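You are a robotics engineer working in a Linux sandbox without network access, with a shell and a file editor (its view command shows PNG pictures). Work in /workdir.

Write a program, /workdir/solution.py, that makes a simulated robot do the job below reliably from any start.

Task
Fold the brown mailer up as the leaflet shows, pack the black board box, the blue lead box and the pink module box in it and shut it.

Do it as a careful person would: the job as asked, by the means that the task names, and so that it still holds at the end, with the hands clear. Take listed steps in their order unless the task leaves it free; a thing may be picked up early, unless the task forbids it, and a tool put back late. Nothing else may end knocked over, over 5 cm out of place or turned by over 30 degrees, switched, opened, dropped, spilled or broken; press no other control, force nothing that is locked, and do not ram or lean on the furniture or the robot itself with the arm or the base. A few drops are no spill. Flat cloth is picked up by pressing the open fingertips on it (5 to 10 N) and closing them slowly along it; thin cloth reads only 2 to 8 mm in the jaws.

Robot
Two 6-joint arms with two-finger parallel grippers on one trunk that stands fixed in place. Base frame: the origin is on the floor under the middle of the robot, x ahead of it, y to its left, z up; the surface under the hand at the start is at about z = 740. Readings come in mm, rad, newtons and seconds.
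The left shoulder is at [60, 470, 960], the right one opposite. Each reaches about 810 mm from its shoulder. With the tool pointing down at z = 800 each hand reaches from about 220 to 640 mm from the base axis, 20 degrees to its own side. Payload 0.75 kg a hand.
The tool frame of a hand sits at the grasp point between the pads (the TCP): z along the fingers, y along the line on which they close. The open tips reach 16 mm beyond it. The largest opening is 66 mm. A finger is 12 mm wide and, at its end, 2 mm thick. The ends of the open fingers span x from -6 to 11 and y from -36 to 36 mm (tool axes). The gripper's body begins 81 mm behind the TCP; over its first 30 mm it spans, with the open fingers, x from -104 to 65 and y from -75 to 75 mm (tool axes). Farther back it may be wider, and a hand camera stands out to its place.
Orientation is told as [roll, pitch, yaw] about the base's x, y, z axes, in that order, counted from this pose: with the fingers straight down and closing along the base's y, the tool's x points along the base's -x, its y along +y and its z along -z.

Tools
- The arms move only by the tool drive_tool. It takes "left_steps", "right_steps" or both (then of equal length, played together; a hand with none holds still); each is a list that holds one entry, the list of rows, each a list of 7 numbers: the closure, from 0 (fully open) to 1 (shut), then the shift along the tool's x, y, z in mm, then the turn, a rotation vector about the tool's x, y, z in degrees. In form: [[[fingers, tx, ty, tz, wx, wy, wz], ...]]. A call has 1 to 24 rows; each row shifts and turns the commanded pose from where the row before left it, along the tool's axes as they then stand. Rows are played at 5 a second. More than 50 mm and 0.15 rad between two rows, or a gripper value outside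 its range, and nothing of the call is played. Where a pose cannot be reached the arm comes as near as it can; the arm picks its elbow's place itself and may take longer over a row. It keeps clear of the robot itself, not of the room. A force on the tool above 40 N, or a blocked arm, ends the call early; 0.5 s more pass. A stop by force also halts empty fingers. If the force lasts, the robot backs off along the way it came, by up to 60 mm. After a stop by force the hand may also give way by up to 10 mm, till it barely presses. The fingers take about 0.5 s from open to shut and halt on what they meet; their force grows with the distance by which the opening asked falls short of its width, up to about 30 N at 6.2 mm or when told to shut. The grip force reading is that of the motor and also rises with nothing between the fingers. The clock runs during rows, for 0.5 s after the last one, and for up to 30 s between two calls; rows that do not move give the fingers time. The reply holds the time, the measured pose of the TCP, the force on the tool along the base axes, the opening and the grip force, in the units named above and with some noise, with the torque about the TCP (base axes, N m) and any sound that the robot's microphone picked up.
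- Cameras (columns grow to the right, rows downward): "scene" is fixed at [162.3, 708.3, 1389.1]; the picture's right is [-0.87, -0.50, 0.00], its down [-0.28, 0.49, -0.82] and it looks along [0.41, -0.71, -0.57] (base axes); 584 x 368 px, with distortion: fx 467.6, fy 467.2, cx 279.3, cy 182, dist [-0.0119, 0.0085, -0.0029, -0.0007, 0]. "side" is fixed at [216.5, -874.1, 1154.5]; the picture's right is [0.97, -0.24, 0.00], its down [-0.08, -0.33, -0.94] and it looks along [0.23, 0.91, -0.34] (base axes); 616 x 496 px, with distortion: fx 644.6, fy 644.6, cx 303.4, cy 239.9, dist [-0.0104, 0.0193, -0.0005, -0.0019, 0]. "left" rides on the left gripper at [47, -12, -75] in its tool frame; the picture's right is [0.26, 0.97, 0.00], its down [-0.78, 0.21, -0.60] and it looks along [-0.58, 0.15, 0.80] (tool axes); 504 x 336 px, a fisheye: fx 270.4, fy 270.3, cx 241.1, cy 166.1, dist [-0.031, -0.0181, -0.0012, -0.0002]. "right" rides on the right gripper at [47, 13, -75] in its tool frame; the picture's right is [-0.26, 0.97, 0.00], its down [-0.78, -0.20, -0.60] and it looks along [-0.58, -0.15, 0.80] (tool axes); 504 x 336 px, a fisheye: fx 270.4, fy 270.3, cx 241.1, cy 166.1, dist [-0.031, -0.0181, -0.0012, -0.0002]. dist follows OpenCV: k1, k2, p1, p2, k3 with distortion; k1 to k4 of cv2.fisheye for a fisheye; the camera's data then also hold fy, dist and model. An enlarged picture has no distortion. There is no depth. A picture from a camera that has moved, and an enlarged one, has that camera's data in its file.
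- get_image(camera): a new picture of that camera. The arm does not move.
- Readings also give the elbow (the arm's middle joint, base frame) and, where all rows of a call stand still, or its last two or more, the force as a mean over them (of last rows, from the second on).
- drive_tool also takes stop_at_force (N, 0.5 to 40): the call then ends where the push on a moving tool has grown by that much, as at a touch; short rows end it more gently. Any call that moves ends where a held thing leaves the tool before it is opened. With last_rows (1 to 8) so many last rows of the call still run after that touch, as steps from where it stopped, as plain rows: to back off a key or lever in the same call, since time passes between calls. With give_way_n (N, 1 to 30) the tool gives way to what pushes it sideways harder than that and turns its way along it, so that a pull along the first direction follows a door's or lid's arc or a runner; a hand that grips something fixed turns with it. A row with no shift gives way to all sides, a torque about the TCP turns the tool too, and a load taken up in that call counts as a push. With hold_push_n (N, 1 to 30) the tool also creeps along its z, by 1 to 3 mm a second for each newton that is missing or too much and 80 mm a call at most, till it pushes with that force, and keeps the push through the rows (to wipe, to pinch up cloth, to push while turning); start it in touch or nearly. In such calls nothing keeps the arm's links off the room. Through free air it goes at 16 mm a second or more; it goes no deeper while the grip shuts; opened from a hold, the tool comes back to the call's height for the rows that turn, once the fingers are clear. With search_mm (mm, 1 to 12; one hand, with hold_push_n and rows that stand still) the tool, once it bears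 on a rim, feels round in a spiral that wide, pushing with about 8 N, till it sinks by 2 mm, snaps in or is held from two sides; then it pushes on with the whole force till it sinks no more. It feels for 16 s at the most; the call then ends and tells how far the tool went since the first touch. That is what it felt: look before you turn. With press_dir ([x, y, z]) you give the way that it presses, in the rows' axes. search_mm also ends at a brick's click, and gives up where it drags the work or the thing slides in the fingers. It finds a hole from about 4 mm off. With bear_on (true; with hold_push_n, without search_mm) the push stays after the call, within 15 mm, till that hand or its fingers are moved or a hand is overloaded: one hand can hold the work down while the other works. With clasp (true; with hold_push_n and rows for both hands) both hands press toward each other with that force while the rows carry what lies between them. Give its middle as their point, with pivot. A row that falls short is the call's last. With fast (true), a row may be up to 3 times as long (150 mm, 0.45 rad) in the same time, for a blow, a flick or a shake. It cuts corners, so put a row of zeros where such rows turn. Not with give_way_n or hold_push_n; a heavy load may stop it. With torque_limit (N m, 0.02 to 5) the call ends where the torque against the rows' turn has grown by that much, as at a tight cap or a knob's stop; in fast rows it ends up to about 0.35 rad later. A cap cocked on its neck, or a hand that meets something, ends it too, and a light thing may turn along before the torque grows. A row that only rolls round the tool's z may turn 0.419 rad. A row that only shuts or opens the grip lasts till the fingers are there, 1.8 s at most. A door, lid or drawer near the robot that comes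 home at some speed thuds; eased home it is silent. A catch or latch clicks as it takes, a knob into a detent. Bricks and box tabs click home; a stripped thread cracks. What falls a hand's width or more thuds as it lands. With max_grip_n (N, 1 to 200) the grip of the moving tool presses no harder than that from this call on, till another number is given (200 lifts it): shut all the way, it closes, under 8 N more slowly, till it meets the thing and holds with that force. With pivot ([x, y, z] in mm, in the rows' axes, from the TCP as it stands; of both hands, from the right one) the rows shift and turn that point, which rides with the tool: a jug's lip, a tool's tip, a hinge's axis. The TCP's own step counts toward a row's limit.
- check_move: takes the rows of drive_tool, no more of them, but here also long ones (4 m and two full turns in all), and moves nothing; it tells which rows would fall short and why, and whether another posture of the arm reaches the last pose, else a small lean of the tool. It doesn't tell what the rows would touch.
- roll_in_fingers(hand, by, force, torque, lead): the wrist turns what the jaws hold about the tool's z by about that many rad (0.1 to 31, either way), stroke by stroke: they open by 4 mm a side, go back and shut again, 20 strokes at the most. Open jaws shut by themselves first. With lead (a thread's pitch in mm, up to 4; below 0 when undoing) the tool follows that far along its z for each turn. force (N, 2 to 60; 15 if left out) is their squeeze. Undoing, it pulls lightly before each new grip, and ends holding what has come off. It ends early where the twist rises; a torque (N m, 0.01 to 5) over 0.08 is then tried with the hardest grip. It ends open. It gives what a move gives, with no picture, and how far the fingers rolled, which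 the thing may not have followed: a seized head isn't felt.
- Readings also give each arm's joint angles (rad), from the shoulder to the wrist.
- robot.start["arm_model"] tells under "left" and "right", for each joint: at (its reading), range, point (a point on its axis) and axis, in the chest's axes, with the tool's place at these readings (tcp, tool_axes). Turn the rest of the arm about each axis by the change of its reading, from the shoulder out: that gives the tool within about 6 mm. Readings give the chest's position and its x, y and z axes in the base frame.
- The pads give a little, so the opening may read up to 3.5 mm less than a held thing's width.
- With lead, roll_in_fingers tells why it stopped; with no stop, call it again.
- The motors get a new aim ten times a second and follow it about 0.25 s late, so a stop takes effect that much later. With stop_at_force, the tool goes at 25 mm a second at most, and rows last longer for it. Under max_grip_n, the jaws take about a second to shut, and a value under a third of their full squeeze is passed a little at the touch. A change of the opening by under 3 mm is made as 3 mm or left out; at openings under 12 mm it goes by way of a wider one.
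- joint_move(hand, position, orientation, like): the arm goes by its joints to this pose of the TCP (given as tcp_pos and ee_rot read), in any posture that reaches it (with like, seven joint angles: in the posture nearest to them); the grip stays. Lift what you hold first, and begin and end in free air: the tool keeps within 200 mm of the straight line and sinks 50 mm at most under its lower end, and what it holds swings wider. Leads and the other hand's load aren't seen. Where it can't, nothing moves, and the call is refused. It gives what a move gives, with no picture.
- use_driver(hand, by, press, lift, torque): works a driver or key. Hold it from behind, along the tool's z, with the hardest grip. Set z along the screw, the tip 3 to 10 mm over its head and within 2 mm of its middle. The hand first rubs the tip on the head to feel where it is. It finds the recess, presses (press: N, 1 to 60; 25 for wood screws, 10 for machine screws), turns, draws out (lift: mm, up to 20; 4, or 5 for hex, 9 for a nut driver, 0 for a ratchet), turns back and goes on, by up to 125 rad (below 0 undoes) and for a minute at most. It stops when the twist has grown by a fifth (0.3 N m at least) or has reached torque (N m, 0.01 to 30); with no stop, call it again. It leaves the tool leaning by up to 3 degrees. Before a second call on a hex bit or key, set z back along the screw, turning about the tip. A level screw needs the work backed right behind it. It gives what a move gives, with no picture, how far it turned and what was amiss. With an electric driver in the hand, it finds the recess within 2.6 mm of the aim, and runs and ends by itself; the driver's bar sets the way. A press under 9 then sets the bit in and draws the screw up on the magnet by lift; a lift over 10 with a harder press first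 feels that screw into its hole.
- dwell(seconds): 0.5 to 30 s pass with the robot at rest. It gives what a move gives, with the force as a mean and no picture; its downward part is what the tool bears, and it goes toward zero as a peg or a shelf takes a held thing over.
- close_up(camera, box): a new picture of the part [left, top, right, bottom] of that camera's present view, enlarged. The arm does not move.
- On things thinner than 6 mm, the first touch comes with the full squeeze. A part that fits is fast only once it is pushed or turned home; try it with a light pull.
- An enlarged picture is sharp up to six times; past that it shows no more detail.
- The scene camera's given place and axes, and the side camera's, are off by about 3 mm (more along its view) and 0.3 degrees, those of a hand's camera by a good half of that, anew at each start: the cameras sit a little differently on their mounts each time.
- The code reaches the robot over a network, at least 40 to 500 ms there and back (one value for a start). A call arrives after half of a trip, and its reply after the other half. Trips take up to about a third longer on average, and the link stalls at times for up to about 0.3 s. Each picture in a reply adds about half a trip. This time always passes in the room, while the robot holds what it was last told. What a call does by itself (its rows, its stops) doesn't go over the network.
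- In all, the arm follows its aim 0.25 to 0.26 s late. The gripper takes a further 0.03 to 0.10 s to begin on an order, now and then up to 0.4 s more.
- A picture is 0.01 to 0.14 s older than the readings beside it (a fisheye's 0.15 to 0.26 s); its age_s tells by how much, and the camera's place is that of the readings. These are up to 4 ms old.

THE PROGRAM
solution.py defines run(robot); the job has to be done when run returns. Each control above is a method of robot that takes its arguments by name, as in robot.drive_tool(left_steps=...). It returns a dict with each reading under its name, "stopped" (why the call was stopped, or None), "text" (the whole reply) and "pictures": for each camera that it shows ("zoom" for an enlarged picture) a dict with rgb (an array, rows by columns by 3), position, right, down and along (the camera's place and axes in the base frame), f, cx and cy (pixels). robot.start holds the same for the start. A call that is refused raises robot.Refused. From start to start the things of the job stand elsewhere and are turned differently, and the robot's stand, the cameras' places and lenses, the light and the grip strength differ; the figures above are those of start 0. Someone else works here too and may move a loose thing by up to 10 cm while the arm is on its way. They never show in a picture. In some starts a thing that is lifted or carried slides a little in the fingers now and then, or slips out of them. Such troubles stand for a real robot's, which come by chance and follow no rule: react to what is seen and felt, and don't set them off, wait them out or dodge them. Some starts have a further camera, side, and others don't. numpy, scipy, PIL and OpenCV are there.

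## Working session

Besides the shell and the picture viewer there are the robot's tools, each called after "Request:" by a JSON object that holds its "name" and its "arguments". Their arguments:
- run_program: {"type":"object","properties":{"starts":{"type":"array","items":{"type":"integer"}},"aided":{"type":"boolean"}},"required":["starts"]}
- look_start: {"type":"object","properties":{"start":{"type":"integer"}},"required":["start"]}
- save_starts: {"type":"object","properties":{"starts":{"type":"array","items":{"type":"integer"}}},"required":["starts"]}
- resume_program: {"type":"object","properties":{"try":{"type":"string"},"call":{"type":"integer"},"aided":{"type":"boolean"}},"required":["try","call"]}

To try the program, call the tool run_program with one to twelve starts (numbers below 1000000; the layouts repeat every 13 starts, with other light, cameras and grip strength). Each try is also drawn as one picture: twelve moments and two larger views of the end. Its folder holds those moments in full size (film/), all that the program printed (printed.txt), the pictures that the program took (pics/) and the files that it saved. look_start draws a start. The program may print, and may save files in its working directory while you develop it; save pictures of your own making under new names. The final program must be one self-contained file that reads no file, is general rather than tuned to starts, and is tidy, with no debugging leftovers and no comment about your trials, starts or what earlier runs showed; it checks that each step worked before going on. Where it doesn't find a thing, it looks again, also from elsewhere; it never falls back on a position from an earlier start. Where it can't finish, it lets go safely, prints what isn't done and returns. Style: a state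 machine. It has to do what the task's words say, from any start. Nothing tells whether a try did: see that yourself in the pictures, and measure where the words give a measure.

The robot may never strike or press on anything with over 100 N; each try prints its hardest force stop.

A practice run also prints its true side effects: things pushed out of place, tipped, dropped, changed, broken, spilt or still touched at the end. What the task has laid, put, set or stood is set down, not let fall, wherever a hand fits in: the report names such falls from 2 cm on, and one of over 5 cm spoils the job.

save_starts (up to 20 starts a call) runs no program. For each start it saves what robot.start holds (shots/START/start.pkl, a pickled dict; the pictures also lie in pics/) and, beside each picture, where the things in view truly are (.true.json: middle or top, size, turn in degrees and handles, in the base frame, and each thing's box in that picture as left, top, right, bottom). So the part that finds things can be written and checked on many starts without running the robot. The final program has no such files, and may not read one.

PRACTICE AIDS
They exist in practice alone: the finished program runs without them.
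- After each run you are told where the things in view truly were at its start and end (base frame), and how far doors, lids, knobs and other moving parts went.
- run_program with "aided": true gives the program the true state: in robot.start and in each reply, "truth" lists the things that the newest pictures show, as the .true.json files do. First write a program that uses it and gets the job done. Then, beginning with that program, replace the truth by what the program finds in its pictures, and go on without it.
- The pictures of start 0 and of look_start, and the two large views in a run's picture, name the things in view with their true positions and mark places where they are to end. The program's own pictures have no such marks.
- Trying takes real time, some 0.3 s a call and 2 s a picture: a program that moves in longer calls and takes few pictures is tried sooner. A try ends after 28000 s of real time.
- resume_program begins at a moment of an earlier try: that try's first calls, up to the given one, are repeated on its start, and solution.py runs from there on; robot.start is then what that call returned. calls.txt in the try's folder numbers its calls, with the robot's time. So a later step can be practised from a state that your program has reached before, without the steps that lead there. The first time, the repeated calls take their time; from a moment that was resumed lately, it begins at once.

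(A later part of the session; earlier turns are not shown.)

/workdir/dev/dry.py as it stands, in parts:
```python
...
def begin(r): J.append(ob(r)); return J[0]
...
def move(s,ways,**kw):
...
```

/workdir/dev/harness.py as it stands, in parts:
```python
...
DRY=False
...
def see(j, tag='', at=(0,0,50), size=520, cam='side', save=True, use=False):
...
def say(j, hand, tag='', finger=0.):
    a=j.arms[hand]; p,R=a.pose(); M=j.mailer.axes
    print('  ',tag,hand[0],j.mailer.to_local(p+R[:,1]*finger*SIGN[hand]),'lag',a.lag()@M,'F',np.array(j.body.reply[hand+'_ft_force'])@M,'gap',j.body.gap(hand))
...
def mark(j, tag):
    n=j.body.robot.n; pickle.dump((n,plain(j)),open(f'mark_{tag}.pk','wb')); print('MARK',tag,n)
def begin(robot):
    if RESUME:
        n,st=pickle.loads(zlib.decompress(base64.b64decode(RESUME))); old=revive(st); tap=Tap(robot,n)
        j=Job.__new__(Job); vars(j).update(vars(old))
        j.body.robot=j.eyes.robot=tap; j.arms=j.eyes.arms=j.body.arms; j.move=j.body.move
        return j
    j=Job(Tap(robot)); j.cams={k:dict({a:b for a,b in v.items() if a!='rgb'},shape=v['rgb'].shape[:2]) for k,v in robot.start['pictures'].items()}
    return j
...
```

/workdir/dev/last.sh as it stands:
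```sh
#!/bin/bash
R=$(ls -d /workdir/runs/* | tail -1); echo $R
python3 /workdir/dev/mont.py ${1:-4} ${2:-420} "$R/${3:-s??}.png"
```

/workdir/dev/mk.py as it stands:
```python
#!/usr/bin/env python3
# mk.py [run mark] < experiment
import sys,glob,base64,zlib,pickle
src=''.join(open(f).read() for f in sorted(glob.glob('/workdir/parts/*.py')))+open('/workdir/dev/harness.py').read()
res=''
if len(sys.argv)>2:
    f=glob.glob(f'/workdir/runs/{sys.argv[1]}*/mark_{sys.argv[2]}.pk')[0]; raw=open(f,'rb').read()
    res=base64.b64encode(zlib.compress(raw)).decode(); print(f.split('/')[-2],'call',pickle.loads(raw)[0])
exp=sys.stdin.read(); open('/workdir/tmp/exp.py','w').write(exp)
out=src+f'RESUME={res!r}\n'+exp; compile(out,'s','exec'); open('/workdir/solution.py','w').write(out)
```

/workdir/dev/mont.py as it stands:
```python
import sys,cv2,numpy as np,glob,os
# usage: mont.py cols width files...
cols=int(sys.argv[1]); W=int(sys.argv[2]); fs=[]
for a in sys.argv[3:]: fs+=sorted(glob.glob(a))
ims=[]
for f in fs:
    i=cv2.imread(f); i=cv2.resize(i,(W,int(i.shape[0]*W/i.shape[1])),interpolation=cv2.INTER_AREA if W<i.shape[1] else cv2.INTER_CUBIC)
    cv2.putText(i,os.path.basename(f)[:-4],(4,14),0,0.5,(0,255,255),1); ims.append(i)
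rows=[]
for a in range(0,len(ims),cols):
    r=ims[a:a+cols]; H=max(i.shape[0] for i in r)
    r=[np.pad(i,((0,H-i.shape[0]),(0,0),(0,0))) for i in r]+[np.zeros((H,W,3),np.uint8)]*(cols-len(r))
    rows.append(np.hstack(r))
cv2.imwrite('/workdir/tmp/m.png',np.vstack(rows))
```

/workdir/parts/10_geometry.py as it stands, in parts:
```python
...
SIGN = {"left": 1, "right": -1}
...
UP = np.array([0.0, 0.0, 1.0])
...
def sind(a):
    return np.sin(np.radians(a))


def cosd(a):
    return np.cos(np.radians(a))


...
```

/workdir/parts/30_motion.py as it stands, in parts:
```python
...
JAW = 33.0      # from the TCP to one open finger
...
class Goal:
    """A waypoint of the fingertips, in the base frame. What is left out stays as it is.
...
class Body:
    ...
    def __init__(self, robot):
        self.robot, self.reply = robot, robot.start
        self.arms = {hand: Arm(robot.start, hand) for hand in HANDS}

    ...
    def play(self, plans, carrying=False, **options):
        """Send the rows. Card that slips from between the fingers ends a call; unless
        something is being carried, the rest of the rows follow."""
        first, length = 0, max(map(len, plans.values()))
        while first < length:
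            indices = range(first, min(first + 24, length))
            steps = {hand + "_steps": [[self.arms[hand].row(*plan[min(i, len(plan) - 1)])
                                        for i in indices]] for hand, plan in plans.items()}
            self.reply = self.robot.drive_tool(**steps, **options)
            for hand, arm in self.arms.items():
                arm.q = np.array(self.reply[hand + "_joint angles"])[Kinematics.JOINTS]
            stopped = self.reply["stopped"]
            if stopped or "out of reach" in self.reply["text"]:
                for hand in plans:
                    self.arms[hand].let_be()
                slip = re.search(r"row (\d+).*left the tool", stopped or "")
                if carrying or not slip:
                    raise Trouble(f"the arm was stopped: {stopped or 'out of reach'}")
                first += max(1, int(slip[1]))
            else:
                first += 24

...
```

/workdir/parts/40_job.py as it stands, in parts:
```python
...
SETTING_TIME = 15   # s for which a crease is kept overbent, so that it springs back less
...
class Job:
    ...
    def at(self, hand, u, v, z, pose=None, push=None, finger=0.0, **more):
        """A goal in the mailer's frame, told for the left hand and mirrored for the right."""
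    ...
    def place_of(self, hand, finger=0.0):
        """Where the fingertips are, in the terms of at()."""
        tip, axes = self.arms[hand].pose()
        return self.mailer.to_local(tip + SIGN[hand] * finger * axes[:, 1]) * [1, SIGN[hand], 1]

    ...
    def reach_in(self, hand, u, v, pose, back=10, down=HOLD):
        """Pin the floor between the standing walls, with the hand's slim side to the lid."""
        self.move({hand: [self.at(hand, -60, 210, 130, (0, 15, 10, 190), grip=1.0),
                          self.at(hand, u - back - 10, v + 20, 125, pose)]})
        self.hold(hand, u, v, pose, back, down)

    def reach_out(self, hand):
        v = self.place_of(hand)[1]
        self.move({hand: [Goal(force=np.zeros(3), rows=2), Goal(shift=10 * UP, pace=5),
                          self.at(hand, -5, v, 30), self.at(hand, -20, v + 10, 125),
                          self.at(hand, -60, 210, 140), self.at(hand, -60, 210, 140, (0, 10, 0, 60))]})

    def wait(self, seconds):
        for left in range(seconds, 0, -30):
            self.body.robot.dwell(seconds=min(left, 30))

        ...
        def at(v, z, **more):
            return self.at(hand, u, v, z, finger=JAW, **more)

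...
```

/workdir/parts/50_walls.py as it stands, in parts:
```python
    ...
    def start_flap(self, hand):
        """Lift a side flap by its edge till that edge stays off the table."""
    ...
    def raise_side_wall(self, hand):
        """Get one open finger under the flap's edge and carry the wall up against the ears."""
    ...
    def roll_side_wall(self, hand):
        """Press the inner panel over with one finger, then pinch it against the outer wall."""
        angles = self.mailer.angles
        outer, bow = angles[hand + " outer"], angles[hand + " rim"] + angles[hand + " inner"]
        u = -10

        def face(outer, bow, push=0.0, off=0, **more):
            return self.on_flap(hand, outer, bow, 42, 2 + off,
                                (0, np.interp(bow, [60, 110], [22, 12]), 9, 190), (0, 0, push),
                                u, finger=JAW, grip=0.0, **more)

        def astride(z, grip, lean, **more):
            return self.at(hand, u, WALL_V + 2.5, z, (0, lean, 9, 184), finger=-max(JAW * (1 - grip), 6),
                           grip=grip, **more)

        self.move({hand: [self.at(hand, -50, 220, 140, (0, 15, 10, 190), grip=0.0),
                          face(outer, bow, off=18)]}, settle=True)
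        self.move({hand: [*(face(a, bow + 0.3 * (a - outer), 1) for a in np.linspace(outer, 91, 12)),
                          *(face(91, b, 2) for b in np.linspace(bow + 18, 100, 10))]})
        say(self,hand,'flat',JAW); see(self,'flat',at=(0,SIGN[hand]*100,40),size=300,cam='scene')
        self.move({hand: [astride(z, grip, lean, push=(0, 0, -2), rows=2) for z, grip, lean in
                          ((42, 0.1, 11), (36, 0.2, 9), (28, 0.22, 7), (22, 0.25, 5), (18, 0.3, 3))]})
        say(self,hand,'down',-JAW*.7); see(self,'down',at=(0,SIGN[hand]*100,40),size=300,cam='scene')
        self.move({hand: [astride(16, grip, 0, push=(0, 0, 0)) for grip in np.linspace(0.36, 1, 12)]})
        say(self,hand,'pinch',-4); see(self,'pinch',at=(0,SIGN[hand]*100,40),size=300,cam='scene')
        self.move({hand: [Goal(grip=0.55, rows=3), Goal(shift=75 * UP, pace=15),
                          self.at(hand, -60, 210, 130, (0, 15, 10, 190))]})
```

View /workdir/tmp/m.png

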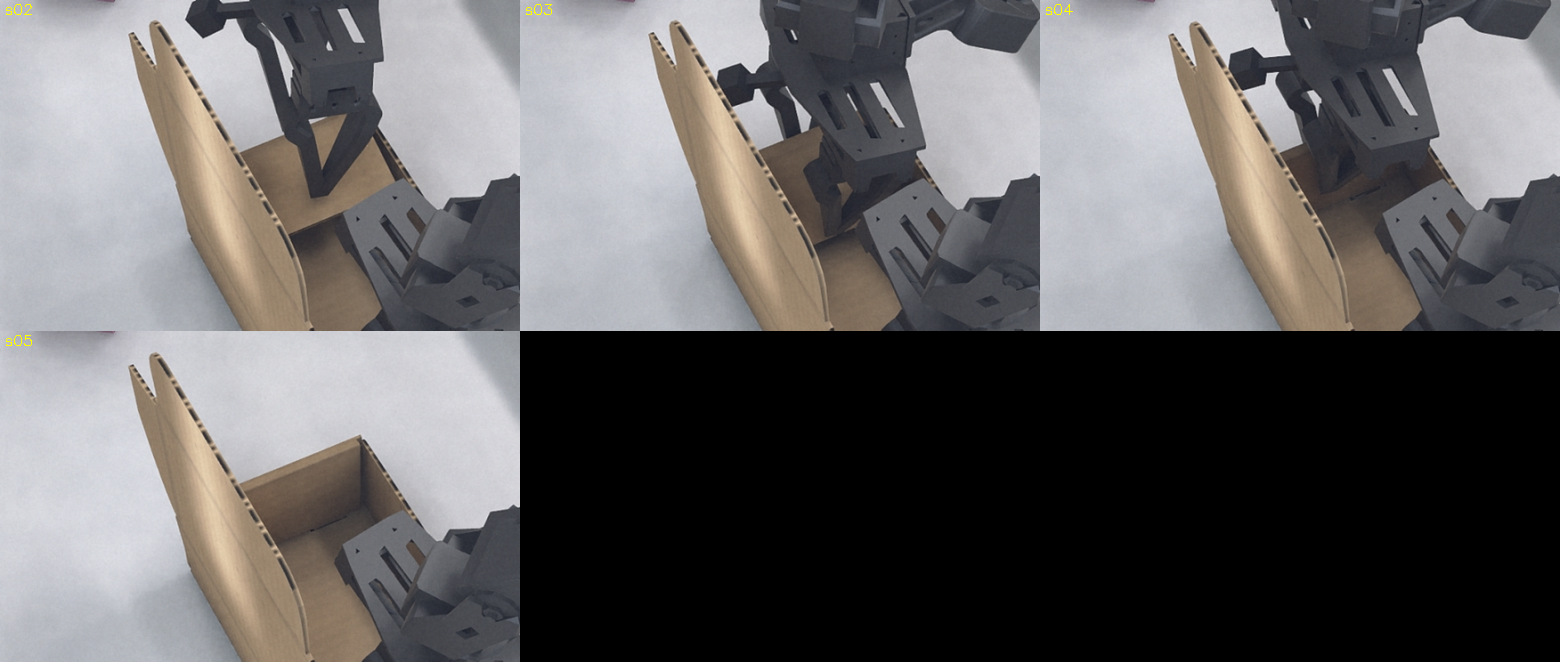

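```bash
cd /workdir; cat >> parts/50_walls.py <<'E'

    def seat_side_wall(self, hand):
        """Press on the rim with the flank of the fingers, so that the tabs go right home."""
        def over(z, **more):
            return self.at(hand, -5, 88, z, (0, 50, 4, -70), grip=1.0, **more)

        self.move({hand: [self.at(hand, -40, 190, 120, (0, 30, 0, -30)), over(80)]}, settle=True)
        self.move({hand: [over(62, pace=5)]})
        for f in (3,6,9,13):
            self.move({hand: [over(57, push=(0, 0, -f), rows=3)]}); say(self,hand,f); see(self,'seat',cam='scene',save=f==13,at=(0,SIGN[hand]*100,40),size=300)
        self.move({hand: [over(60, push=(0, 0, 0), rows=3), over(85, pace=10),
                          self.at(hand, -60, 210, 130, (0, 20))]})
E
cat > tmp/e.py <<'E'
def run(robot):
    j=begin(robot); L,R='left','right'; U=lambda t='',c='side':see(j,t,use=True,save=False,cam=c)
    j.seat_side_wall(R); print(list(j.body.reply)); see(j,'seated',use=True,at=(0,-100,40),size=300,cam='scene'); 
    j.reach_out(L); mark(j,'n')
    j.reach_in(R,-2,38,(0,17,9,190)); j.start_flap(L)
    if DRY: j.mailer.angles.update({'left outer':2,'left rim':10,'left inner':10})
    if U('flap').get('left inner',0)+j.mailer.angles['left rim']<8: return
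    mark(j,'o'); j.raise_side_wall(L)
    if DRY: j.mailer.angles.update({'left outer':50,'left rim':17,'left inner':17})
    if U('raised').get('left outer',0)<30: return
    mark(j,'p')
    j.roll_side_wall(L); U('rolled'); j.seat_side_wall(L); j.reach_out(R); see(j,'seated',use=True,cam='scene');  mark(j,'q')
E
python3 dev/mk.py 041 m < tmp/e.py; python3 dev/dry.py | sed 's/[lr]BODY-lid\[[^]]*\]//g; s/[lr]BODY-[LR]W\[[^]]*\]//g' | grep '\[\|hands\|FAIL\|ok' | cut -c1-150
```

```text
041_start5 call 229
run:3>seat_side_wall:1011 r-RR[2-3/4 10] r-RI[2-3/4 7] r-RO[3-3/4 10]
run:3>seat_side_wall:1013 r-RO[0-2/3 16] r-RR[0-2/3 16] r-RI[0-2/3 10]
run:3>seat_side_wall:1013 r-RO[0-2/3 16] r-RR[0-2/3 16] r-RI[0-2/3 10]
run:3>seat_side_wall:1013 r-RO[0-2/3 16] r-RR[0-2/3 16] r-RI[0-2/3 10]
run:3>seat_side_wall:1013 r-RO[0-2/3 16] r-RR[0-2/3 16] r-RI[0-2/3 10]
run:3>seat_side_wall:1014 r-RO[0-2/19 13] r-RR[0-2/19 13] r-RI[0-2/19 10]
['stopped', 'text', 'left_joint angles', 'left_finger_gap', 'left_ft_force', 'right_joint angles', 'right_finger_gap', 'right_ft_force']
run:8>raise_side_wall:968 l-LI[4-28/29 7]
run:8>raise_side_wall:970 hands 14 lBODY-tuck[5-7/8 3] 
run:8>raise_side_wall:973 hands 23
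run:12>roll_side_wall:994 hands 27 l-LI[0-19/22 16]
run:12>roll_side_wall:997 hands 15 l-LI[0-5/10 80] lBODY-LI[5-9/10 1]
run:12>roll_side_wall:1000 hands 14 lBODY-LI[0-11/12 0] l-LFE[8-11/12 40]
run:12>roll_side_wall:1002 hands 19 lBODY-LI[0-2/13 1] l-LO[0-2/13 16] l-LI[0-3/13 88]
run:12>seat_side_wall:1010 l-LI[26-31/32 66]
run:12>seat_side_wall:1011 l-LI[0-3/4 80]
run:12>seat_side_wall:1013 l-LI[0-2/3 80]
run:12>seat_side_wall:1013 l-LI[0-2/3 80]
run:12>seat_side_wall:1013 l-LI[0-2/3 80]
run:12>seat_side_wall:1013 l-LI[0-2/3 80]
run:12>seat_side_wall:1014 l-LI[0-12/19 80]
dry ok
```

```bash
cd /workdir; sed -i 's/j.reach_in(R,-2,38,(0,17,9,190))/j.reach_in(R,-2,41,(0,19,9,190))/' tmp/e.py; python3 dev/mk.py 041 m < tmp/e.py
```

```text
041_start5 call 229
```

Request:
{"name": "resume_program", "arguments": {"try": "041_start5", "call": 229, "aided": true}}

```text
start 5: the program ran to its end; ended at 741 s after 76 calls; force stops 0; side effects: none; picture: runs/042_start5/film.png
truly, at the start (base frame, mm): brown mailer middle [322.0, 14.0, 741.0], turned -84.0 degrees; black board box middle [491.0, -435.0, 749.0], turned 21.0 degrees; brown mailer inside top [326.0, 15.0, 743.0], turned -84.0 degrees; blue lead box middle [567.0, 263.0, 750.0], turned -77.0 degrees; pink module box middle [413.0, -306.0, 757.0], turned 126.0 degrees; brown mailer back wall middle [407.0, 23.0, 741.0], turned to -0.0 degrees (shut 90.0, open 0.0); brown mailer left outer wall middle [308.0, 146.0, 741.0], turned to -0.0 degrees (shut 90.0, open 0.0); brown mailer left back ear middle [393.0, 147.0, 741.0], turned to 0.0 degrees (shut 90.0, open 0.0); brown mailer right inner wall middle [342.0, -181.0, 741.0], turned to 0.0 degrees (shut 90.0, open 0.0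); brown mailer right wall top middle [339.0, -150.0, 741.0], turned to 0.0 degrees (shut 90.0, open 0.0); brown mailer front wall middle [237.0, 6.0, 741.0], turned to 0.0 degrees (shut 90.0, open 0.0); brown mailer left wall top middle [305.0, 178.0, 741.0], turned to 0.0 degrees (shut 90.0, open 0.0); brown mailer right outer wall middle [335.0, -118.0, 741.0], turned to -0.0 degrees (shut 90.0, open 0.0); brown mailer left front ear middle [225.0, 130.0, 741.0], turned to -0.0 degrees (shut 90.0, open 0.0); brown mailer lid middle [490.0, 32.0, 741.0], turned to -0.0 degrees (shut 90.0, open 0.0); brown mailer right back ear middle [418.0, -101.0, 741.0], turned to 0.0 degrees (shut 90.0, open 0.0)
truly, at the end (base frame, mm): brown mailer middle [404.0, -21.0, 741.0], turned -88.0 degrees; black board box middle [491.0, -435.0, 749.0], turned 21.0 degrees; brown mailer inside top [408.0, -21.0, 743.0], turned -88.0 degrees; blue lead box middle [567.0, 263.0, 750.0], turned -77.0 degrees; pink module box middle [446.0, -354.0, 757.0], turned 144.0 degrees; brown mailer right wall top middle [410.0, -166.0, 785.0], turned to 52.1 degrees (shut 90.0, open 0.0); brown mailer right inner wall middle [409.0, -138.0, 798.0], turned to 64.9 degrees (shut 90.0, open 0.0); brown mailer left wall top middle [400.0, 79.0, 799.0], turned to 92.8 degrees (shut 90.0, open 0.0); brown mailer left lid wing middle [457.0, 94.0, 855.0], turned to 0.2 degrees (shut 90.0, open 0.0); brown mailer right lid wing middle [465.0, -132.0, 855.0], turned to 2.6 degrees (shut 90.0, open 0.0); brown mailer left front ear middle [368.0, 77.0, 770.0], turned to 89.5 degrees (shut 90.0, open 0.0); brown mailer left outer wall middle [400.0, 82.0, 771.0], turned to 89.5 degrees (shut 90.0, open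 0.0); brown mailer right front ear middle [376.0, -123.0, 770.0], turned to 88.8 degrees (shut 90.0, open 0.0); brown mailer right outer wall middle [409.0, -145.0, 762.0], turned to 44.1 degrees (shut 90.0, open 0.0); brown mailer left inner wall middle [401.0, 75.0, 771.0], turned to 86.5 degrees (shut 90.0, open 0.0); brown mailer left back ear middle [433.0, 80.0, 770.0], turned to 89.5 degrees (shut 90.0, open 0.0)
truly, parts that move: brown mailer back wall turns from 90 (shut) to 0 (open) degrees: -0 at the start, -0 to 91.9 on the way, 88.2 at the end; brown mailer left outer wall turns from 90 (shut) to 0 (open) degrees: -0 at the start, -0 to 90.5 on the way, 89.5 at the end; brown mailer left back ear turns from 90 (shut) to 0 (open) degrees: 0 at the start, -41 to 148.4 on the way, 89.5 at the end; brown mailer right inner wall turns from 90 (shut) to 0 (open) degrees: 0 at the start, 0 to 109.8 on the way, 64.9 at the end; brown mailer right wall top turns from 90 (shut) to 0 (open) degrees: 0 at the start, -0.2 to 97.4 on the way, 52.1 at the end; brown mailer front wall turns from 90 (shut) to 0 (open) degrees: 0 at the start, 0 to 159.9 on the way, 88.2 at the end; brown mailer left wall top turns from 90 (shut) to 0 (open) degrees: 0 at the start, -0.1 to 98.7 on the way, 92.8 at the end; brown mailer right outer wall turns from 90 (shut) to 0 (open) degrees: -0 at the start, -0.1 to 90.4 on the way, 44.1 at the end
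gap', 'left_finger_force', 'left_joint angles', 'left_elbow', 'right_tcp_pos', 'right_ee_rot', 'right_ft_force', 'right_ft_torque', 'right_finger_gap', 'right_finger_force', 'right_joint angles', 'right_elbow', "right joints allow a turn about the tool's z of", 'chest position', 'chest axes', 'truth', 'pictures']
T 1 seated (400.0, -21.0, 741.0, 2.0, 0) back=87 front=88 LBE=88 LFE=94 lid=3 RFE=90 RI=109 RO=91 RR=70
MARK n 245
   met 2.2 l [ -2.8 220.5   2.3] lag [-2.2 -4.4  1.6] F [-2.4  9.3  6.6] gap 66.0
T  flap (402.0, -23.0, 741.0, 2.0, 0) back=87 front=88 LFE=94 LI=11 LR=4 RBE=88 RFE=89 RI=65 RO=44 RR=52
MARK o 262
T 2 over (402.0, -23.0, 741.0, 2.0, 0) back=87 front=88 LI=27 LO=90 LR=54 lid=3 RBE=88 RFE=89 RI=65 RO=44 RR=51
T  raised (402.0, -23.0, 741.0, 2.0, 0) back=87 front=88 LI=14 LO=51 LR=30 lid=3 RBE=88 RFE=89 RI=65 RO=44 RR=52 RW=3
MARK p 273
   flat l [-12.5  53.2  57.4] lag [-2.2 -1.8 -1.6] F [-2.7  2.8  2.6] gap 65.8
T 3 flat (402.0, -23.0, 741.0, 2.0, 0) back=87 front=88 LBE=90 LFE=94 LI=25 LO=90 LR=75 RBE=88 RFE=89 RI=65 RO=44 RR=51
   down l [-10.6 102.9  19. ] lag [-0.7 -2.8  1.1] F [-0.9  2.2  2.7] gap 46.6
T 4 down (402.0, -23.0, 741.0, 2.0, 0) back=87 front=88 LBE=91 LFE=93 LI=38 LO=90 LR=99 RBE=88 RFE=89 RI=65 RO=44 RR=51
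   pinch l [ -8.8 101.7  21.4] lag [ 1.  -2.   5.4] F [-0.  -0.4 -0.4] gap 8.9
T 5 pinch (403.0, -24.0, 741.0, 2.0, 0) back=87 front=87 LBE=90 LFE=90 LI=109 LO=90 LR=71 RBE=88 RFE=89 RI=65 RO=44 RR=51
T  rolled (403.0, -24.0, 741.0, 2.0, 0) back=87 front=87 LFE=90 LI=101 LO=90 LR=80 lid=3 RBE=88 RFE=89 RI=65 RO=44 RR=52 RW=3
   ! 292 ['heard: click, click']
   3 l [-2.6 83.5 66.7] lag [ 2.4 -4.5  9.7] F [-4.5  5.9 13.3] gap 0.0
T  seat (403.0, -24.0, 741.0, 2.0, 0) back=87 front=87 LBE=90 LFE=90 LI=89 LO=90 LR=91 lid=4 RBE=88 RFE=89 RO=44
   6 l [-2.8 83.5 65.9] lag [ 2.2 -4.6  8.9] F [-2.1 -0.1 14.8] gap 0.0
T  seat (403.0, -24.0, 741.0, 2.0, 0) back=88 front=88 LBE=90 LFE=90 LI=86 LO=90 LR=94 lid=4 RBE=88 RFE=89 RO=44
   9 l [-2.3 83.2 66.2] lag [ 2.7 -4.8  9.2] F [-3.3  1.8 18.4] gap 0.0
T  seat (403.0, -24.0, 741.0, 2.0, 0) back=88 front=88 LBE=90 LFE=90 LI=86 LO=90 LR=94 lid=4 RBE=88 RFE=89 RO=44
   13 l [-2.3 83.1 66.3] lag [ 2.7 -4.9  9.3] F [-3.   1.1 23.7] gap 0.0
T 6 seat (403.0, -24.0, 741.0, 2.0, 0) back=88 front=88 LBE=90 LFE=90 LI=86 LO=90 LR=94 lid=4 RBE=88 RFE=89 RO=44
T 7 seated (404.0, -21.0, 741.0, 2.0, 0) back=89 front=89 LBE=90 LFE=90 LI=86 LO=90 LR=93 RFE=89 RI=65 RO=44 RR=52 RW=3
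MARK q 305
```

```bash
cd /workdir; head -9 runs/042_start5/printed.txt | cut -c1-170; dev/last.sh 2 600 's0[0167]'
```

```text
   3 r [ -2.4 -83.6  66.9] lag [2.6 4.4 9.9] F [-8.  -5.8 17.4] gap 0.0
T  seat (400.0, -21.0, 741.0, 2.0, 0) back=87 front=88 LBE=88 LFE=94 RBE=90 RFE=90 RI=110 RO=90 RR=69 RW=3
   6 r [ -3.  -83.4  66.7] lag [2.  4.6 9.7] F [-5.3 -5.3 20.5] gap 0.0
T  seat (400.0, -21.0, 741.0, 2.0, 0) back=87 front=88 LBE=88 LFE=94 RBE=90 RFE=90 RI=110 RO=90 RR=69 RW=3
   9 r [ -2.1 -84.   66.6] lag [2.9 4.  9.6] F [-4.  -2.7 24.1] gap 0.0
T  seat (400.0, -21.0, 741.0, 2.0, 0) back=87 front=88 LBE=88 LFE=94 RBE=90 RFE=90 RI=109 RO=90 RR=69 RW=3
   13 r [ -2.8 -83.7  66. ] lag [2.2 4.3 9. ] F [-4.3 -3.2 29.8] gap 0.0
T 0 seat (400.0, -21.0, 741.0, 2.0, 0) back=87 front=88 LBE=88 LFE=94 RBE=90 RFE=90 RI=109 RO=90 RR=70 RW=3
['stopped', 'text', 'time', 'left_tcp_pos', 'left_ee_rot', 'left_ft_force', 'left_ft_torque', 'left_finger_gap', 'left_finger_force', 'left_joint angles', 'left_elbow', '
/workdir/runs/042_start5
```

View /workdir/tmp/m.png

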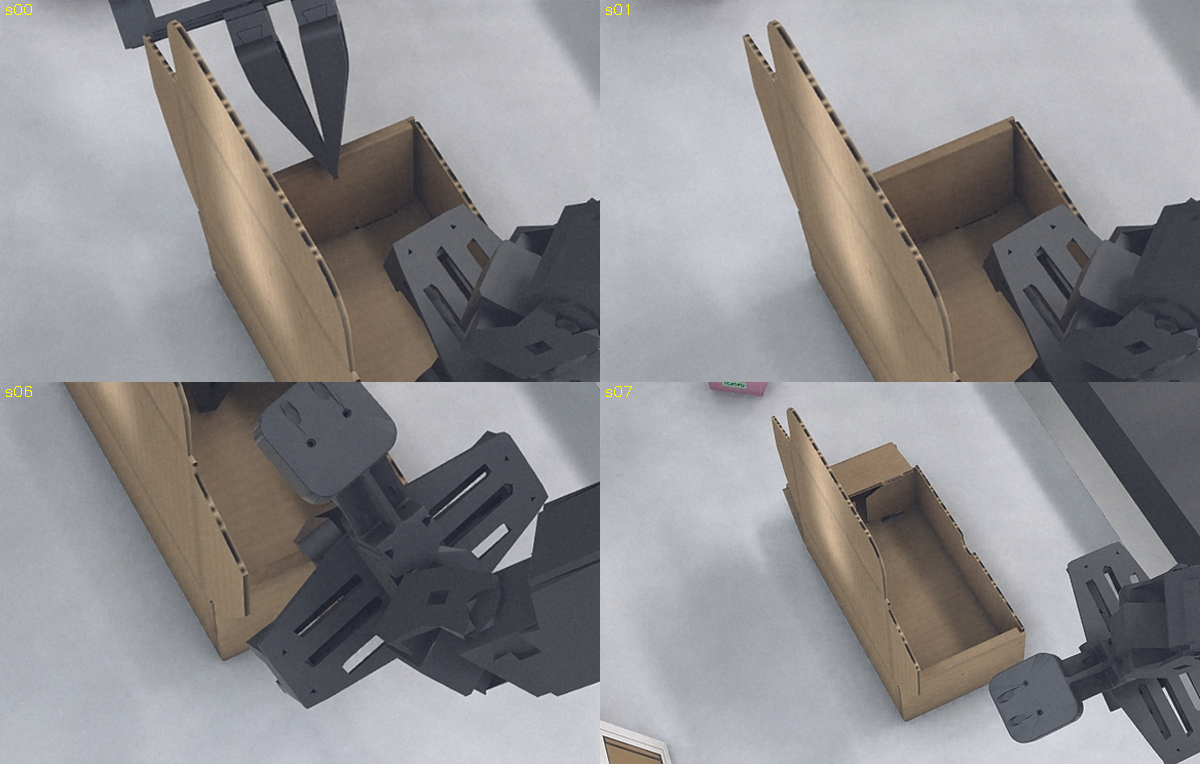

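```bash
cd /workdir; cat > tmp/e.py <<'E'
def run(robot):
    j=begin(robot); L,R='left','right'
    def Z(t,save=False):
        import io,contextlib
        with contextlib.redirect_stdout(io.StringIO()): A=see(j,t,at=(-25,-95,5),size=110,cam='scene',save=save); A.update(see(j,t,at=(0,-95,40),size=300,cam='scene',save=False))
        o,r,i=[A.get('right '+k,90) for k in('outer','rim','inner')]
        print(t,'%.1f %.1f %.1f'%(o,r,i),'tab v %.2f z %.2f'%(103.2+58.2*cosd(o)+6.6*cosd(o+r)+60*cosd(o+r+i),1.5+58.2*sind(o)+6.6*sind(o+r)+60*sind(o+r+i)))
    Z('start',True)
    def over(v,z,**k): return j.at(R,-25,v,z,(0,15,4,-80),grip=1.,**k)
    j.move({R:[j.at(R,-40,190,120,(0,30,0,-30)),over(95,80)]},settle=True)
    Z('before')
    j.move({R:[over(95,66,pace=4)]})
    for f in (2,6,10,14,18):
        j.move({R:[over(95,63,push=(0,0,-f),rows=3)]}); say(j,R,f); Z(f,f==18)
    see(j,at=(0,-95,40),size=200,cam='scene')
    j.move({R:[over(95,66,push=(0,0,0),rows=3),over(95,85)]})
    for k in range(3): j.wait(20); Z('wait')
    Z('end',True)
E
python3 dev/mk.py 041 m < tmp/e.py
```

```text
041_start5 call 229
```

Request:
{"name": "resume_program", "arguments": {"try": "041_start5", "call": 229, "aided": true}}

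```text
start 5: the program ran to its end; ended at 645 s after 35 calls; force stops 0; side effects: sample mailer is still touched; picture: runs/043_start5/film.png
truly, at the start (base frame, mm): brown mailer middle [322.0, 14.0, 741.0], turned -84.0 degrees; black board box middle [491.0, -435.0, 749.0], turned 21.0 degrees; brown mailer inside top [326.0, 15.0, 743.0], turned -84.0 degrees; blue lead box middle [567.0, 263.0, 750.0], turned -77.0 degrees; pink module box middle [413.0, -306.0, 757.0], turned 126.0 degrees; brown mailer back wall middle [407.0, 23.0, 741.0], turned to -0.0 degrees (shut 90.0, open 0.0); brown mailer left outer wall middle [308.0, 146.0, 741.0], turned to -0.0 degrees (shut 90.0, open 0.0); brown mailer left back ear middle [393.0, 147.0, 741.0], turned to 0.0 degrees (shut 90.0, open 0.0); brown mailer right inner wall middle [342.0, -181.0, 741.0], turned to 0.0 degrees (shut 90.0, open 0.0); brown mailer right wall top middle [339.0, -150.0, 741.0], turned to 0.0 degrees (shut 90.0, open 0.0); brown mailer front wall middle [237.0, 6.0, 741.0], turned to 0.0 degrees (shut 90.0, open 0.0); brown mailer left wall top middle [305.0, 178.0, 741.0], turned to 0.0 degrees (shut 90.0, open 0.0); brown mailer right outer wall middle [335.0, -118.0, 741.0], turned to -0.0 degrees (shut 90.0, open 0.0); brown mailer left front ear middle [225.0, 130.0, 741.0], turned to -0.0 degrees (shut 90.0, open 0.0); brown mailer lid middle [490.0, 32.0, 741.0], turned to -0.0 degrees (shut 90.0, open 0.0); brown mailer right back ear middle [418.0, -101.0, 741.0], turned to 0.0 degrees (shut 90.0, open 0.0)
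truly, at the end (base frame, mm): brown mailer middle [400.0, -21.0, 741.0], turned -88.0 degrees; black board box middle [491.0, -435.0, 749.0], turned 21.0 degrees; brown mailer inside top [404.0, -21.0, 743.0], turned -88.0 degrees; blue lead box middle [567.0, 263.0, 750.0], turned -77.0 degrees; pink module box middle [446.0, -354.0, 757.0], turned 144.0 degrees; brown mailer right wall top middle [404.0, -121.0, 801.0], turned to 69.6 degrees (shut 90.0, open 0.0); brown mailer left front ear middle [364.0, 76.0, 770.0], turned to 94.0 degrees (shut 90.0, open 0.0); brown mailer left back ear middle [429.0, 81.0, 771.0], turned to 88.5 degrees (shut 90.0, open 0.0); brown mailer front wall middle [343.0, -23.0, 770.0], turned to 88.4 degrees (shut 90.0, open 0.0); brown mailer right inner wall middle [404.0, -117.0, 773.0], turned to 107.9 degrees (shut 90.0, open 0.0); brown mailer right front ear middle [371.0, -122.0, 770.0], turned to 89.5 degrees (shut 90.0, open 0.0); brown mailer right outer wall middle [404.0, -124.0, 771.0], turned to 89.8 degrees (shut 90.0, open 0.0); brown mailer back wall middle [458.0, -19.0, 771.0], turned to 86.6 degrees (shut 90.0, open 0.0); brown mailer left outer wall middle [395.0, 112.0, 742.0], turned to 0.1 degrees (shut 90.0, open 0.0); brown mailer right lid wing middle [464.0, -132.0, 855.0], turned to 2.6 degrees (shut 90.0, open 0.0); brown mailer right back ear middle [437.0, -120.0, 771.0], turned to 89.5 degrees (shut 90.0, open 0.0)
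truly, parts that move: brown mailer back wall turns from 90 (shut) to 0 (open) degrees: -0 at the start, -0 to 86.6 on the way, 86.6 at the end; brown mailer left outer wall turns from 90 (shut) to 0 (open) degrees: -0 at the start, -0 to 0.1 on the way, 0.1 at the end; brown mailer left back ear turns from 90 (shut) to 0 (open) degrees: 0 at the start, 0 to 88.5 on the way, 88.5 at the end; brown mailer right inner wall turns from 90 (shut) to 0 (open) degrees: 0 at the start, 0 to 109.5 on the way, 107.9 at the end; brown mailer right wall top turns from 90 (shut) to 0 (open) degrees: 0 at the start, 0 to 69.8 on the way, 69.6 at the end; brown mailer front wall turns from 90 (shut) to 0 (open) degrees: 0 at the start, 0 to 88.4 on the way, 88.4 at the end; brown mailer left wall top turns from 90 (shut) to 0 (open) degrees: 0 at the start, 0 to 0.3 on the way, 0.3 at the end; brown mailer right outer wall turns from 90 (shut) to 0 (open) degrees: -0 at the start, -0 to 90.2 on the way, 89.8 at the end
start 91.1 70.2 109.2 tab v 96.36 z 1.81
before 89.8 69.4 109.1 tab v 95.45 z 2.07
   2 r [-24.4 -93.7  65.8] lag [0.6 1.3 2.8] F [-1.7 -1.8  9.7] gap 0.0
2 90.2 69.0 109.5 tab v 95.47 z 2.06
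   6 r [-24.3 -94.1  65.7] lag [0.7 0.9 2.7] F [-1.1 -1.6 13. ] gap 0.0
6 89.8 69.6 108.9 tab v 95.45 z 2.05
   10 r [-23.7 -93.9  66. ] lag [1.3 1.1 3. ] F [-0.8  0.3 16.6] gap 0.0
10 89.8 69.6 108.8 tab v 95.34 z 2.05
   14 r [-24.8 -94.1  65.1] lag [0.2 0.9 2.1] F [-0.7  1.3 17.4] gap 0.0
14 89.8 69.7 108.7 tab v 95.34 z 2.04
   18 r [-24.4 -94.5  65.2] lag [0.6 0.5 2.2] F [-0.2  2.1 19.5] gap 0.0
18 89.7 69.8 108.6 tab v 95.33 z 2.04
T 2  (400.0, -21.0, 741.0, 2.0, 0) back=87 front=88 LBE=88 LFE=94 RBE=90 RFE=90 RI=109 RO=90 RR=70 RW=3
wait 89.8 69.5 108.5 tab v 94.93 z 2.08
wait 89.8 69.6 108.2 tab v 94.71 z 2.07
wait 89.8 69.6 107.9 tab v 94.40 z 2.09
end 89.8 69.6 107.9 tab v 94.40 z 2.09
```

```bash
cd /workdir; dev/last.sh 2 600
```

```text
/workdir/runs/043_start5
```

View /workdir/tmp/m.png

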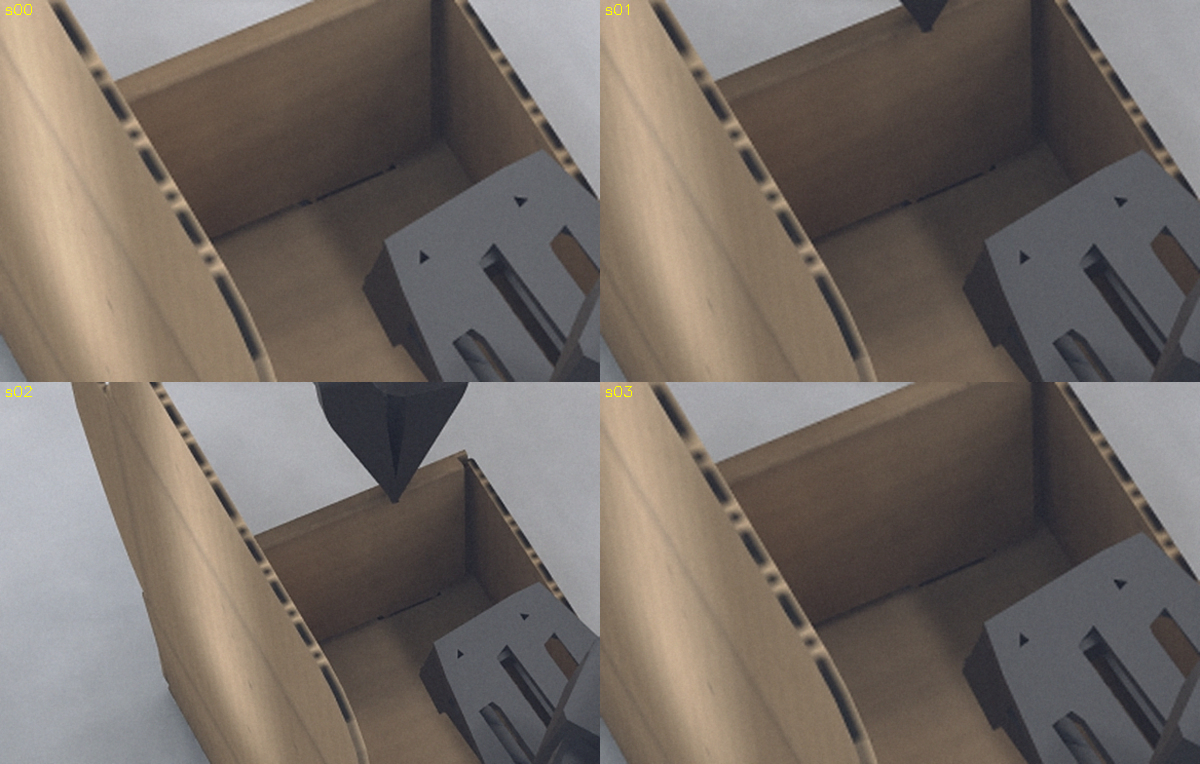

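```bash
cd /workdir; python3 - <<'E'
p='parts/50_walls.py'; s=open(p).read()
s=s[:s.index("        say(self,hand,'flat',JAW)")]+'''        self.move({hand: [astride(z, grip, lean, push=(0, 0, -2), rows=2) for z, grip, lean in
                          ((42, 0.1, 11), (36, 0.2, 9), (28, 0.22, 7), (22, 0.25, 5), (18, 0.3, 3))]})
        self.wait(SETTING_TIME)
        see(self,'down',save=False,cam='scene')
        self.body.clicks = 0
        for attempt in range(3):
            self.move({hand: [astride(16, grip, 0, push=(0, 0, -3)) for grip in np.linspace(0.36, 1, 10)]})
            say(self,hand,'pinch')
            self.press_rim(hand)
            if self.body.clicks >= 2:
                break
            self.move({hand: [astride(75, 0.3, 0), astride(18, 0.3, 0)]})
        self.move({hand: [Goal(shift=30 * UP), self.at(hand, -60, 210, 130, (0, 15, 10, 190))]})

    def press_rim(self, hand):
        """From the pinch, which has found the wall, go up and press the tabs into their slots."""
        u, v, _ = self.place_of(hand)
        self.move({hand: [Goal(grip=0.72, force=np.zeros(3), rows=2), self.at(hand, u, v, 72),
                          self.at(hand, u, v - 2, 72, grip=1.0, rows=2)]}, settle=True)
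        say(self,hand,'over'); see(self,'over',save=False,cam='scene')
        self.move({hand: [self.at(hand, u, v - 2, 62, push=(0, 0, -4), rows=3),
                          self.at(hand, u, v - 2, 61, push=(0, 0, -13), rows=4), Goal(rows=2)]})
        say(self,hand,'pressed'); see(self,'pressed',at=(0,SIGN[hand]*100,40),size=300,cam='scene')
        self.move({hand: [Goal(force=np.zeros(3), rows=2), self.at(hand, u, v, 75)]})
'''
open(p,'w').write(s)
p='parts/30_motion.py'; s=open(p).read()
s=s.replace('''            stopped = self.reply["stopped"]
''','''            self.clicks += self.reply["text"].count("click")
            stopped = self.reply["stopped"]
''').replace('''        self.robot, self.reply = robot, robot.start
''','''        self.robot, self.reply, self.clicks = robot, robot.start, 0
''')
open(p,'w').write(s)
p='dev/harness.py'; s=open(p).read()
s=s.replace("j.move=j.body.move\n        return j","j.move=j.body.move; j.body.clicks=0\n        return j")
open(p,'w').write(s)
E
cat > tmp/e.py <<'E'
def run(robot):
    j=begin(robot); L,R='left','right'; U=lambda t='',c='side':see(j,t,use=True,save=False,cam=c)
    j.roll_side_wall(R); U('rolled','scene')
    if j.body.clicks<2: return
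    j.reach_out(L); mark(j,'n')
    j.reach_in(R,-2,41,(0,19,9,190)); j.start_flap(L)
    if DRY: j.mailer.angles.update({'left outer':2,'left rim':10,'left inner':10})
    if U('flap').get('left inner',0)+j.mailer.angles['left rim']<8: return
    mark(j,'o'); j.raise_side_wall(L)
    if DRY: j.mailer.angles.update({'left outer':50,'left rim':17,'left inner':17})
    if U('raised').get('left outer',0)<30: return
    mark(j,'p')
    j.roll_side_wall(L); U('rolled'); j.reach_out(R); see(j,'seated',use=True,cam='scene');  mark(j,'q')
E
python3 dev/mk.py 041 l < tmp/e.py; python3 dev/dry.py | tail -1
```

```text
041_start5 call 216
dry ok
```

Request:
{"name": "resume_program", "arguments": {"try": "041_start5", "call": 216, "aided": true}}

```text
start 5: the program crashed; ended at 588 s after 28 calls; force stops 1, the hardest at 40 N; side effects: sample mailer is still touched; picture: runs/044_start5/film.png
truly, at the start (base frame, mm): brown mailer middle [322.0, 14.0, 741.0], turned -84.0 degrees; black board box middle [491.0, -435.0, 749.0], turned 21.0 degrees; brown mailer inside top [326.0, 15.0, 743.0], turned -84.0 degrees; blue lead box middle [567.0, 263.0, 750.0], turned -77.0 degrees; pink module box middle [413.0, -306.0, 757.0], turned 126.0 degrees; brown mailer back wall middle [407.0, 23.0, 741.0], turned to -0.0 degrees (shut 90.0, open 0.0); brown mailer left outer wall middle [308.0, 146.0, 741.0], turned to -0.0 degrees (shut 90.0, open 0.0); brown mailer left back ear middle [393.0, 147.0, 741.0], turned to 0.0 degrees (shut 90.0, open 0.0); brown mailer right inner wall middle [342.0, -181.0, 741.0], turned to 0.0 degrees (shut 90.0, open 0.0); brown mailer right wall top middle [339.0, -150.0, 741.0], turned to 0.0 degrees (shut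 90.0, open 0.0); brown mailer front wall middle [237.0, 6.0, 741.0], turned to 0.0 degrees (shut 90.0, open 0.0); brown mailer left wall top middle [305.0, 178.0, 741.0], turned to 0.0 degrees (shut 90.0, open 0.0); brown mailer right outer wall middle [335.0, -118.0, 741.0], turned to -0.0 degrees (shut 90.0, open 0.0); brown mailer left front ear middle [225.0, 130.0, 741.0], turned to -0.0 degrees (shut 90.0, open 0.0); brown mailer lid middle [490.0, 32.0, 741.0], turned to -0.0 degrees (shut 90.0, open 0.0); brown mailer right back ear middle [418.0, -101.0, 741.0], turned to 0.0 degrees (shut 90.0, open 0.0)
truly, at the end (base frame, mm): brown mailer middle [376.0, -50.0, 741.0], turned -94.0 degrees; black board box middle [491.0, -435.0, 749.0], turned 21.0 degrees; brown mailer inside top [380.0, -50.0, 743.0], turned -94.0 degrees; blue lead box middle [567.0, 263.0, 750.0], turned -77.0 degrees; pink module box middle [446.0, -354.0, 757.0], turned 144.0 degrees; brown mailer left front ear middle [351.0, 51.0, 770.0], turned to 92.1 degrees (shut 90.0, open 0.0); brown mailer left back ear middle [416.0, 48.0, 770.0], turned to 88.3 degrees (shut 90.0, open 0.0); brown mailer right lid wing middle [423.0, -167.0, 855.0], turned to 2.6 degrees (shut 90.0, open 0.0); brown mailer right wall top middle [369.0, -150.0, 800.0], turned to 79.0 degrees (shut 90.0, open 0.0); brown mailer left outer wall middle [386.0, 82.0, 742.0], turned to 0.8 degrees (shut 90.0, open 0.0); brown mailer front wall middle [319.0, -46.0, 770.0], turned to 88.5 degrees (shut 90.0, open 0.0); brown mailer back wall middle [433.0, -54.0, 771.0], turned to 88.4 degrees (shut 90.0, open 0.0); brown mailer right inner wall middle [369.0, -146.0, 772.0], turned to 100.2 degrees (shut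 90.0, open 0.0); brown mailer right outer wall middle [368.0, -153.0, 771.0], turned to 89.6 degrees (shut 90.0, open 0.0); brown mailer right front ear middle [336.0, -147.0, 770.0], turned to 89.5 degrees (shut 90.0, open 0.0); brown mailer left wall top middle [388.0, 115.0, 742.0], turned to 0.5 degrees (shut 90.0, open 0.0)
truly, parts that move: brown mailer back wall turns from 90 (shut) to 0 (open) degrees: -0 at the start, -0 to 91.9 on the way, 88.4 at the end; brown mailer left outer wall turns from 90 (shut) to 0 (open) degrees: -0 at the start, -0 to 4.5 on the way, 0.8 at the end; brown mailer left back ear turns from 90 (shut) to 0 (open) degrees: 0 at the start, -41 to 148.4 on the way, 88.3 at the end; brown mailer right inner wall turns from 90 (shut) to 0 (open) degrees: 0 at the start, 0 to 109.7 on the way, 100.2 at the end; brown mailer right wall top turns from 90 (shut) to 0 (open) degrees: 0 at the start, -0.2 to 96.8 on the way, 79 at the end; brown mailer front wall turns from 90 (shut) to 0 (open) degrees: 0 at the start, 0 to 159.9 on the way, 88.5 at the end; brown mailer left wall top turns from 90 (shut) to 0 (open) degrees: 0 at the start, -0.1 to 0.5 on the way, 0.5 at the end; brown mailer right outer wall turns from 90 (shut) to 0 (open) degrees: -0 at the start, -0.1 to 90.4 on the way, 89.6 at the end
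T  down (400.0, -22.0, 741.0, 2.0, 0) back=87 front=88 LBE=88 LFE=94 lid=3 RBE=90 RFE=90 RI=41 RO=90 RR=97 RW=3
   pinch r [  -5.5 -100.1   19.9] lag [ 4.1 -0.4  3.8] F [2.  1.7 1.1] gap 8.6
   over r [ -8.5 -97.5  69.2] lag [-3.   0.7 -2.8] F [  1.5   5.6 -12.2] gap 8.9
T  over (399.0, -23.0, 749.0, 1.0, 4) back=87 front=88 LBE=88 LFE=94 LO=4 lid=3 RBE=90 RFE=90 RI=106 RO=90 RR=73 RW=3
   pressed r [ -10.2 -100.9   53.8] lag [-4.7 -2.7 -7.2] F [-1.2  0.5 12.7] gap 8.6
T 0 pressed (398.0, -22.0, 741.0, 1.0, 0) back=87 front=88 LBE=88 LFE=94 lid=4 RBE=90 RFE=90 RI=103 RO=90 RR=77 RW=3
   ! 234 ['heard: click, click']
   pinch r [  -8.4 -101.5   12.6] lag [ 1.2 -1.8 -3.4] F [ 2.6  4.3 -0.9] gap 8.4
   over r [-11.8 -99.5  68.8] lag [-3.3 -0.  -3.2] F [  0.9   3.8 -14.6] gap 8.6
T  over (394.0, -25.0, 749.0, -2.0, 4) back=88 front=88 LBE=88 LFE=94 LO=4 RBE=90 RFE=90 RI=100 RO=90 RR=80 RW=3
   pressed r [ -11.5 -102.6   54.9] lag [-3.1 -3.1 -6.1] F [-0.5  0.4 12.3] gap 8.4
T 1 pressed (394.0, -25.0, 741.0, -2.0, 0) back=88 front=88 LBE=88 LFE=94 lid=3 RBE=90 RFE=90 RI=100 RO=90 RR=81 RW=3
   ! 244 ['stops so far: 1, the hardest at 40 N', 'stopped in row 5 (left hand): the force on the tool passed its limit at 40 N (the readings are from after the stop); the commanded pose is now the mea']
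Traceback (most recent call last):
  File "solution.py", line 1100, in run
    j.roll_side_wall(R); U('rolled','scene')
    ~~~~~~~~~~~~~~~~^^^
  File "solution.py", line 1009, in roll_side_wall
    self.move({hand: [Goal(shift=30 * UP), self.at(hand, -60, 210, 130, (0, 15, 10, 190))]})
    ~~~~~~~~~^^^^^^^^^^^^^^^^^^^^^^^^^^^^^^^^^^^^^^^^^^^^^^^^^^^^^^^^^^^^^^^^^^^^^^^^^^^^^^^
  File "solution.py", line 571, in move
    self.play(plans, **options)
    ~~~~~~~~~^^^^^^^^^^^^^^^^^^
  File "solution.py", line 595, in play
    raise Trouble(f"the arm was stopped: {stopped or 'out of reach'}")
<run_path>.Trouble: the arm was stopped: stopped in row 5 (left hand): the force on the tool passed its limit at 40 N (the readings are from after the stop); the commanded pose is now the measured one
```

```bash
cd /workdir; python3 - <<'E'
p='parts/50_walls.py'; s=open(p).read()
s=s.replace('''        self.move({hand: [Goal(grip=0.72, force=np.zeros(3), rows=2), self.at(hand, u, v, 72),
                          self.at(hand, u, v - 2, 72, grip=1.0, rows=2)]}, settle=True)''','''        self.move({hand: [self.at(hand, u, v, 18, grip=0.65, push=(0, 0, 0), rows=3),
                          self.at(hand, u, v, 76, pace=20), Goal(rows=2),
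                          self.at(hand, u, v - 2, 71, grip=1.0, rows=2)]}, settle=True)''')
open(p,'w').write(s)
E
python3 dev/mk.py 041 l < tmp/e.py
```

```text
041_start5 call 216
```

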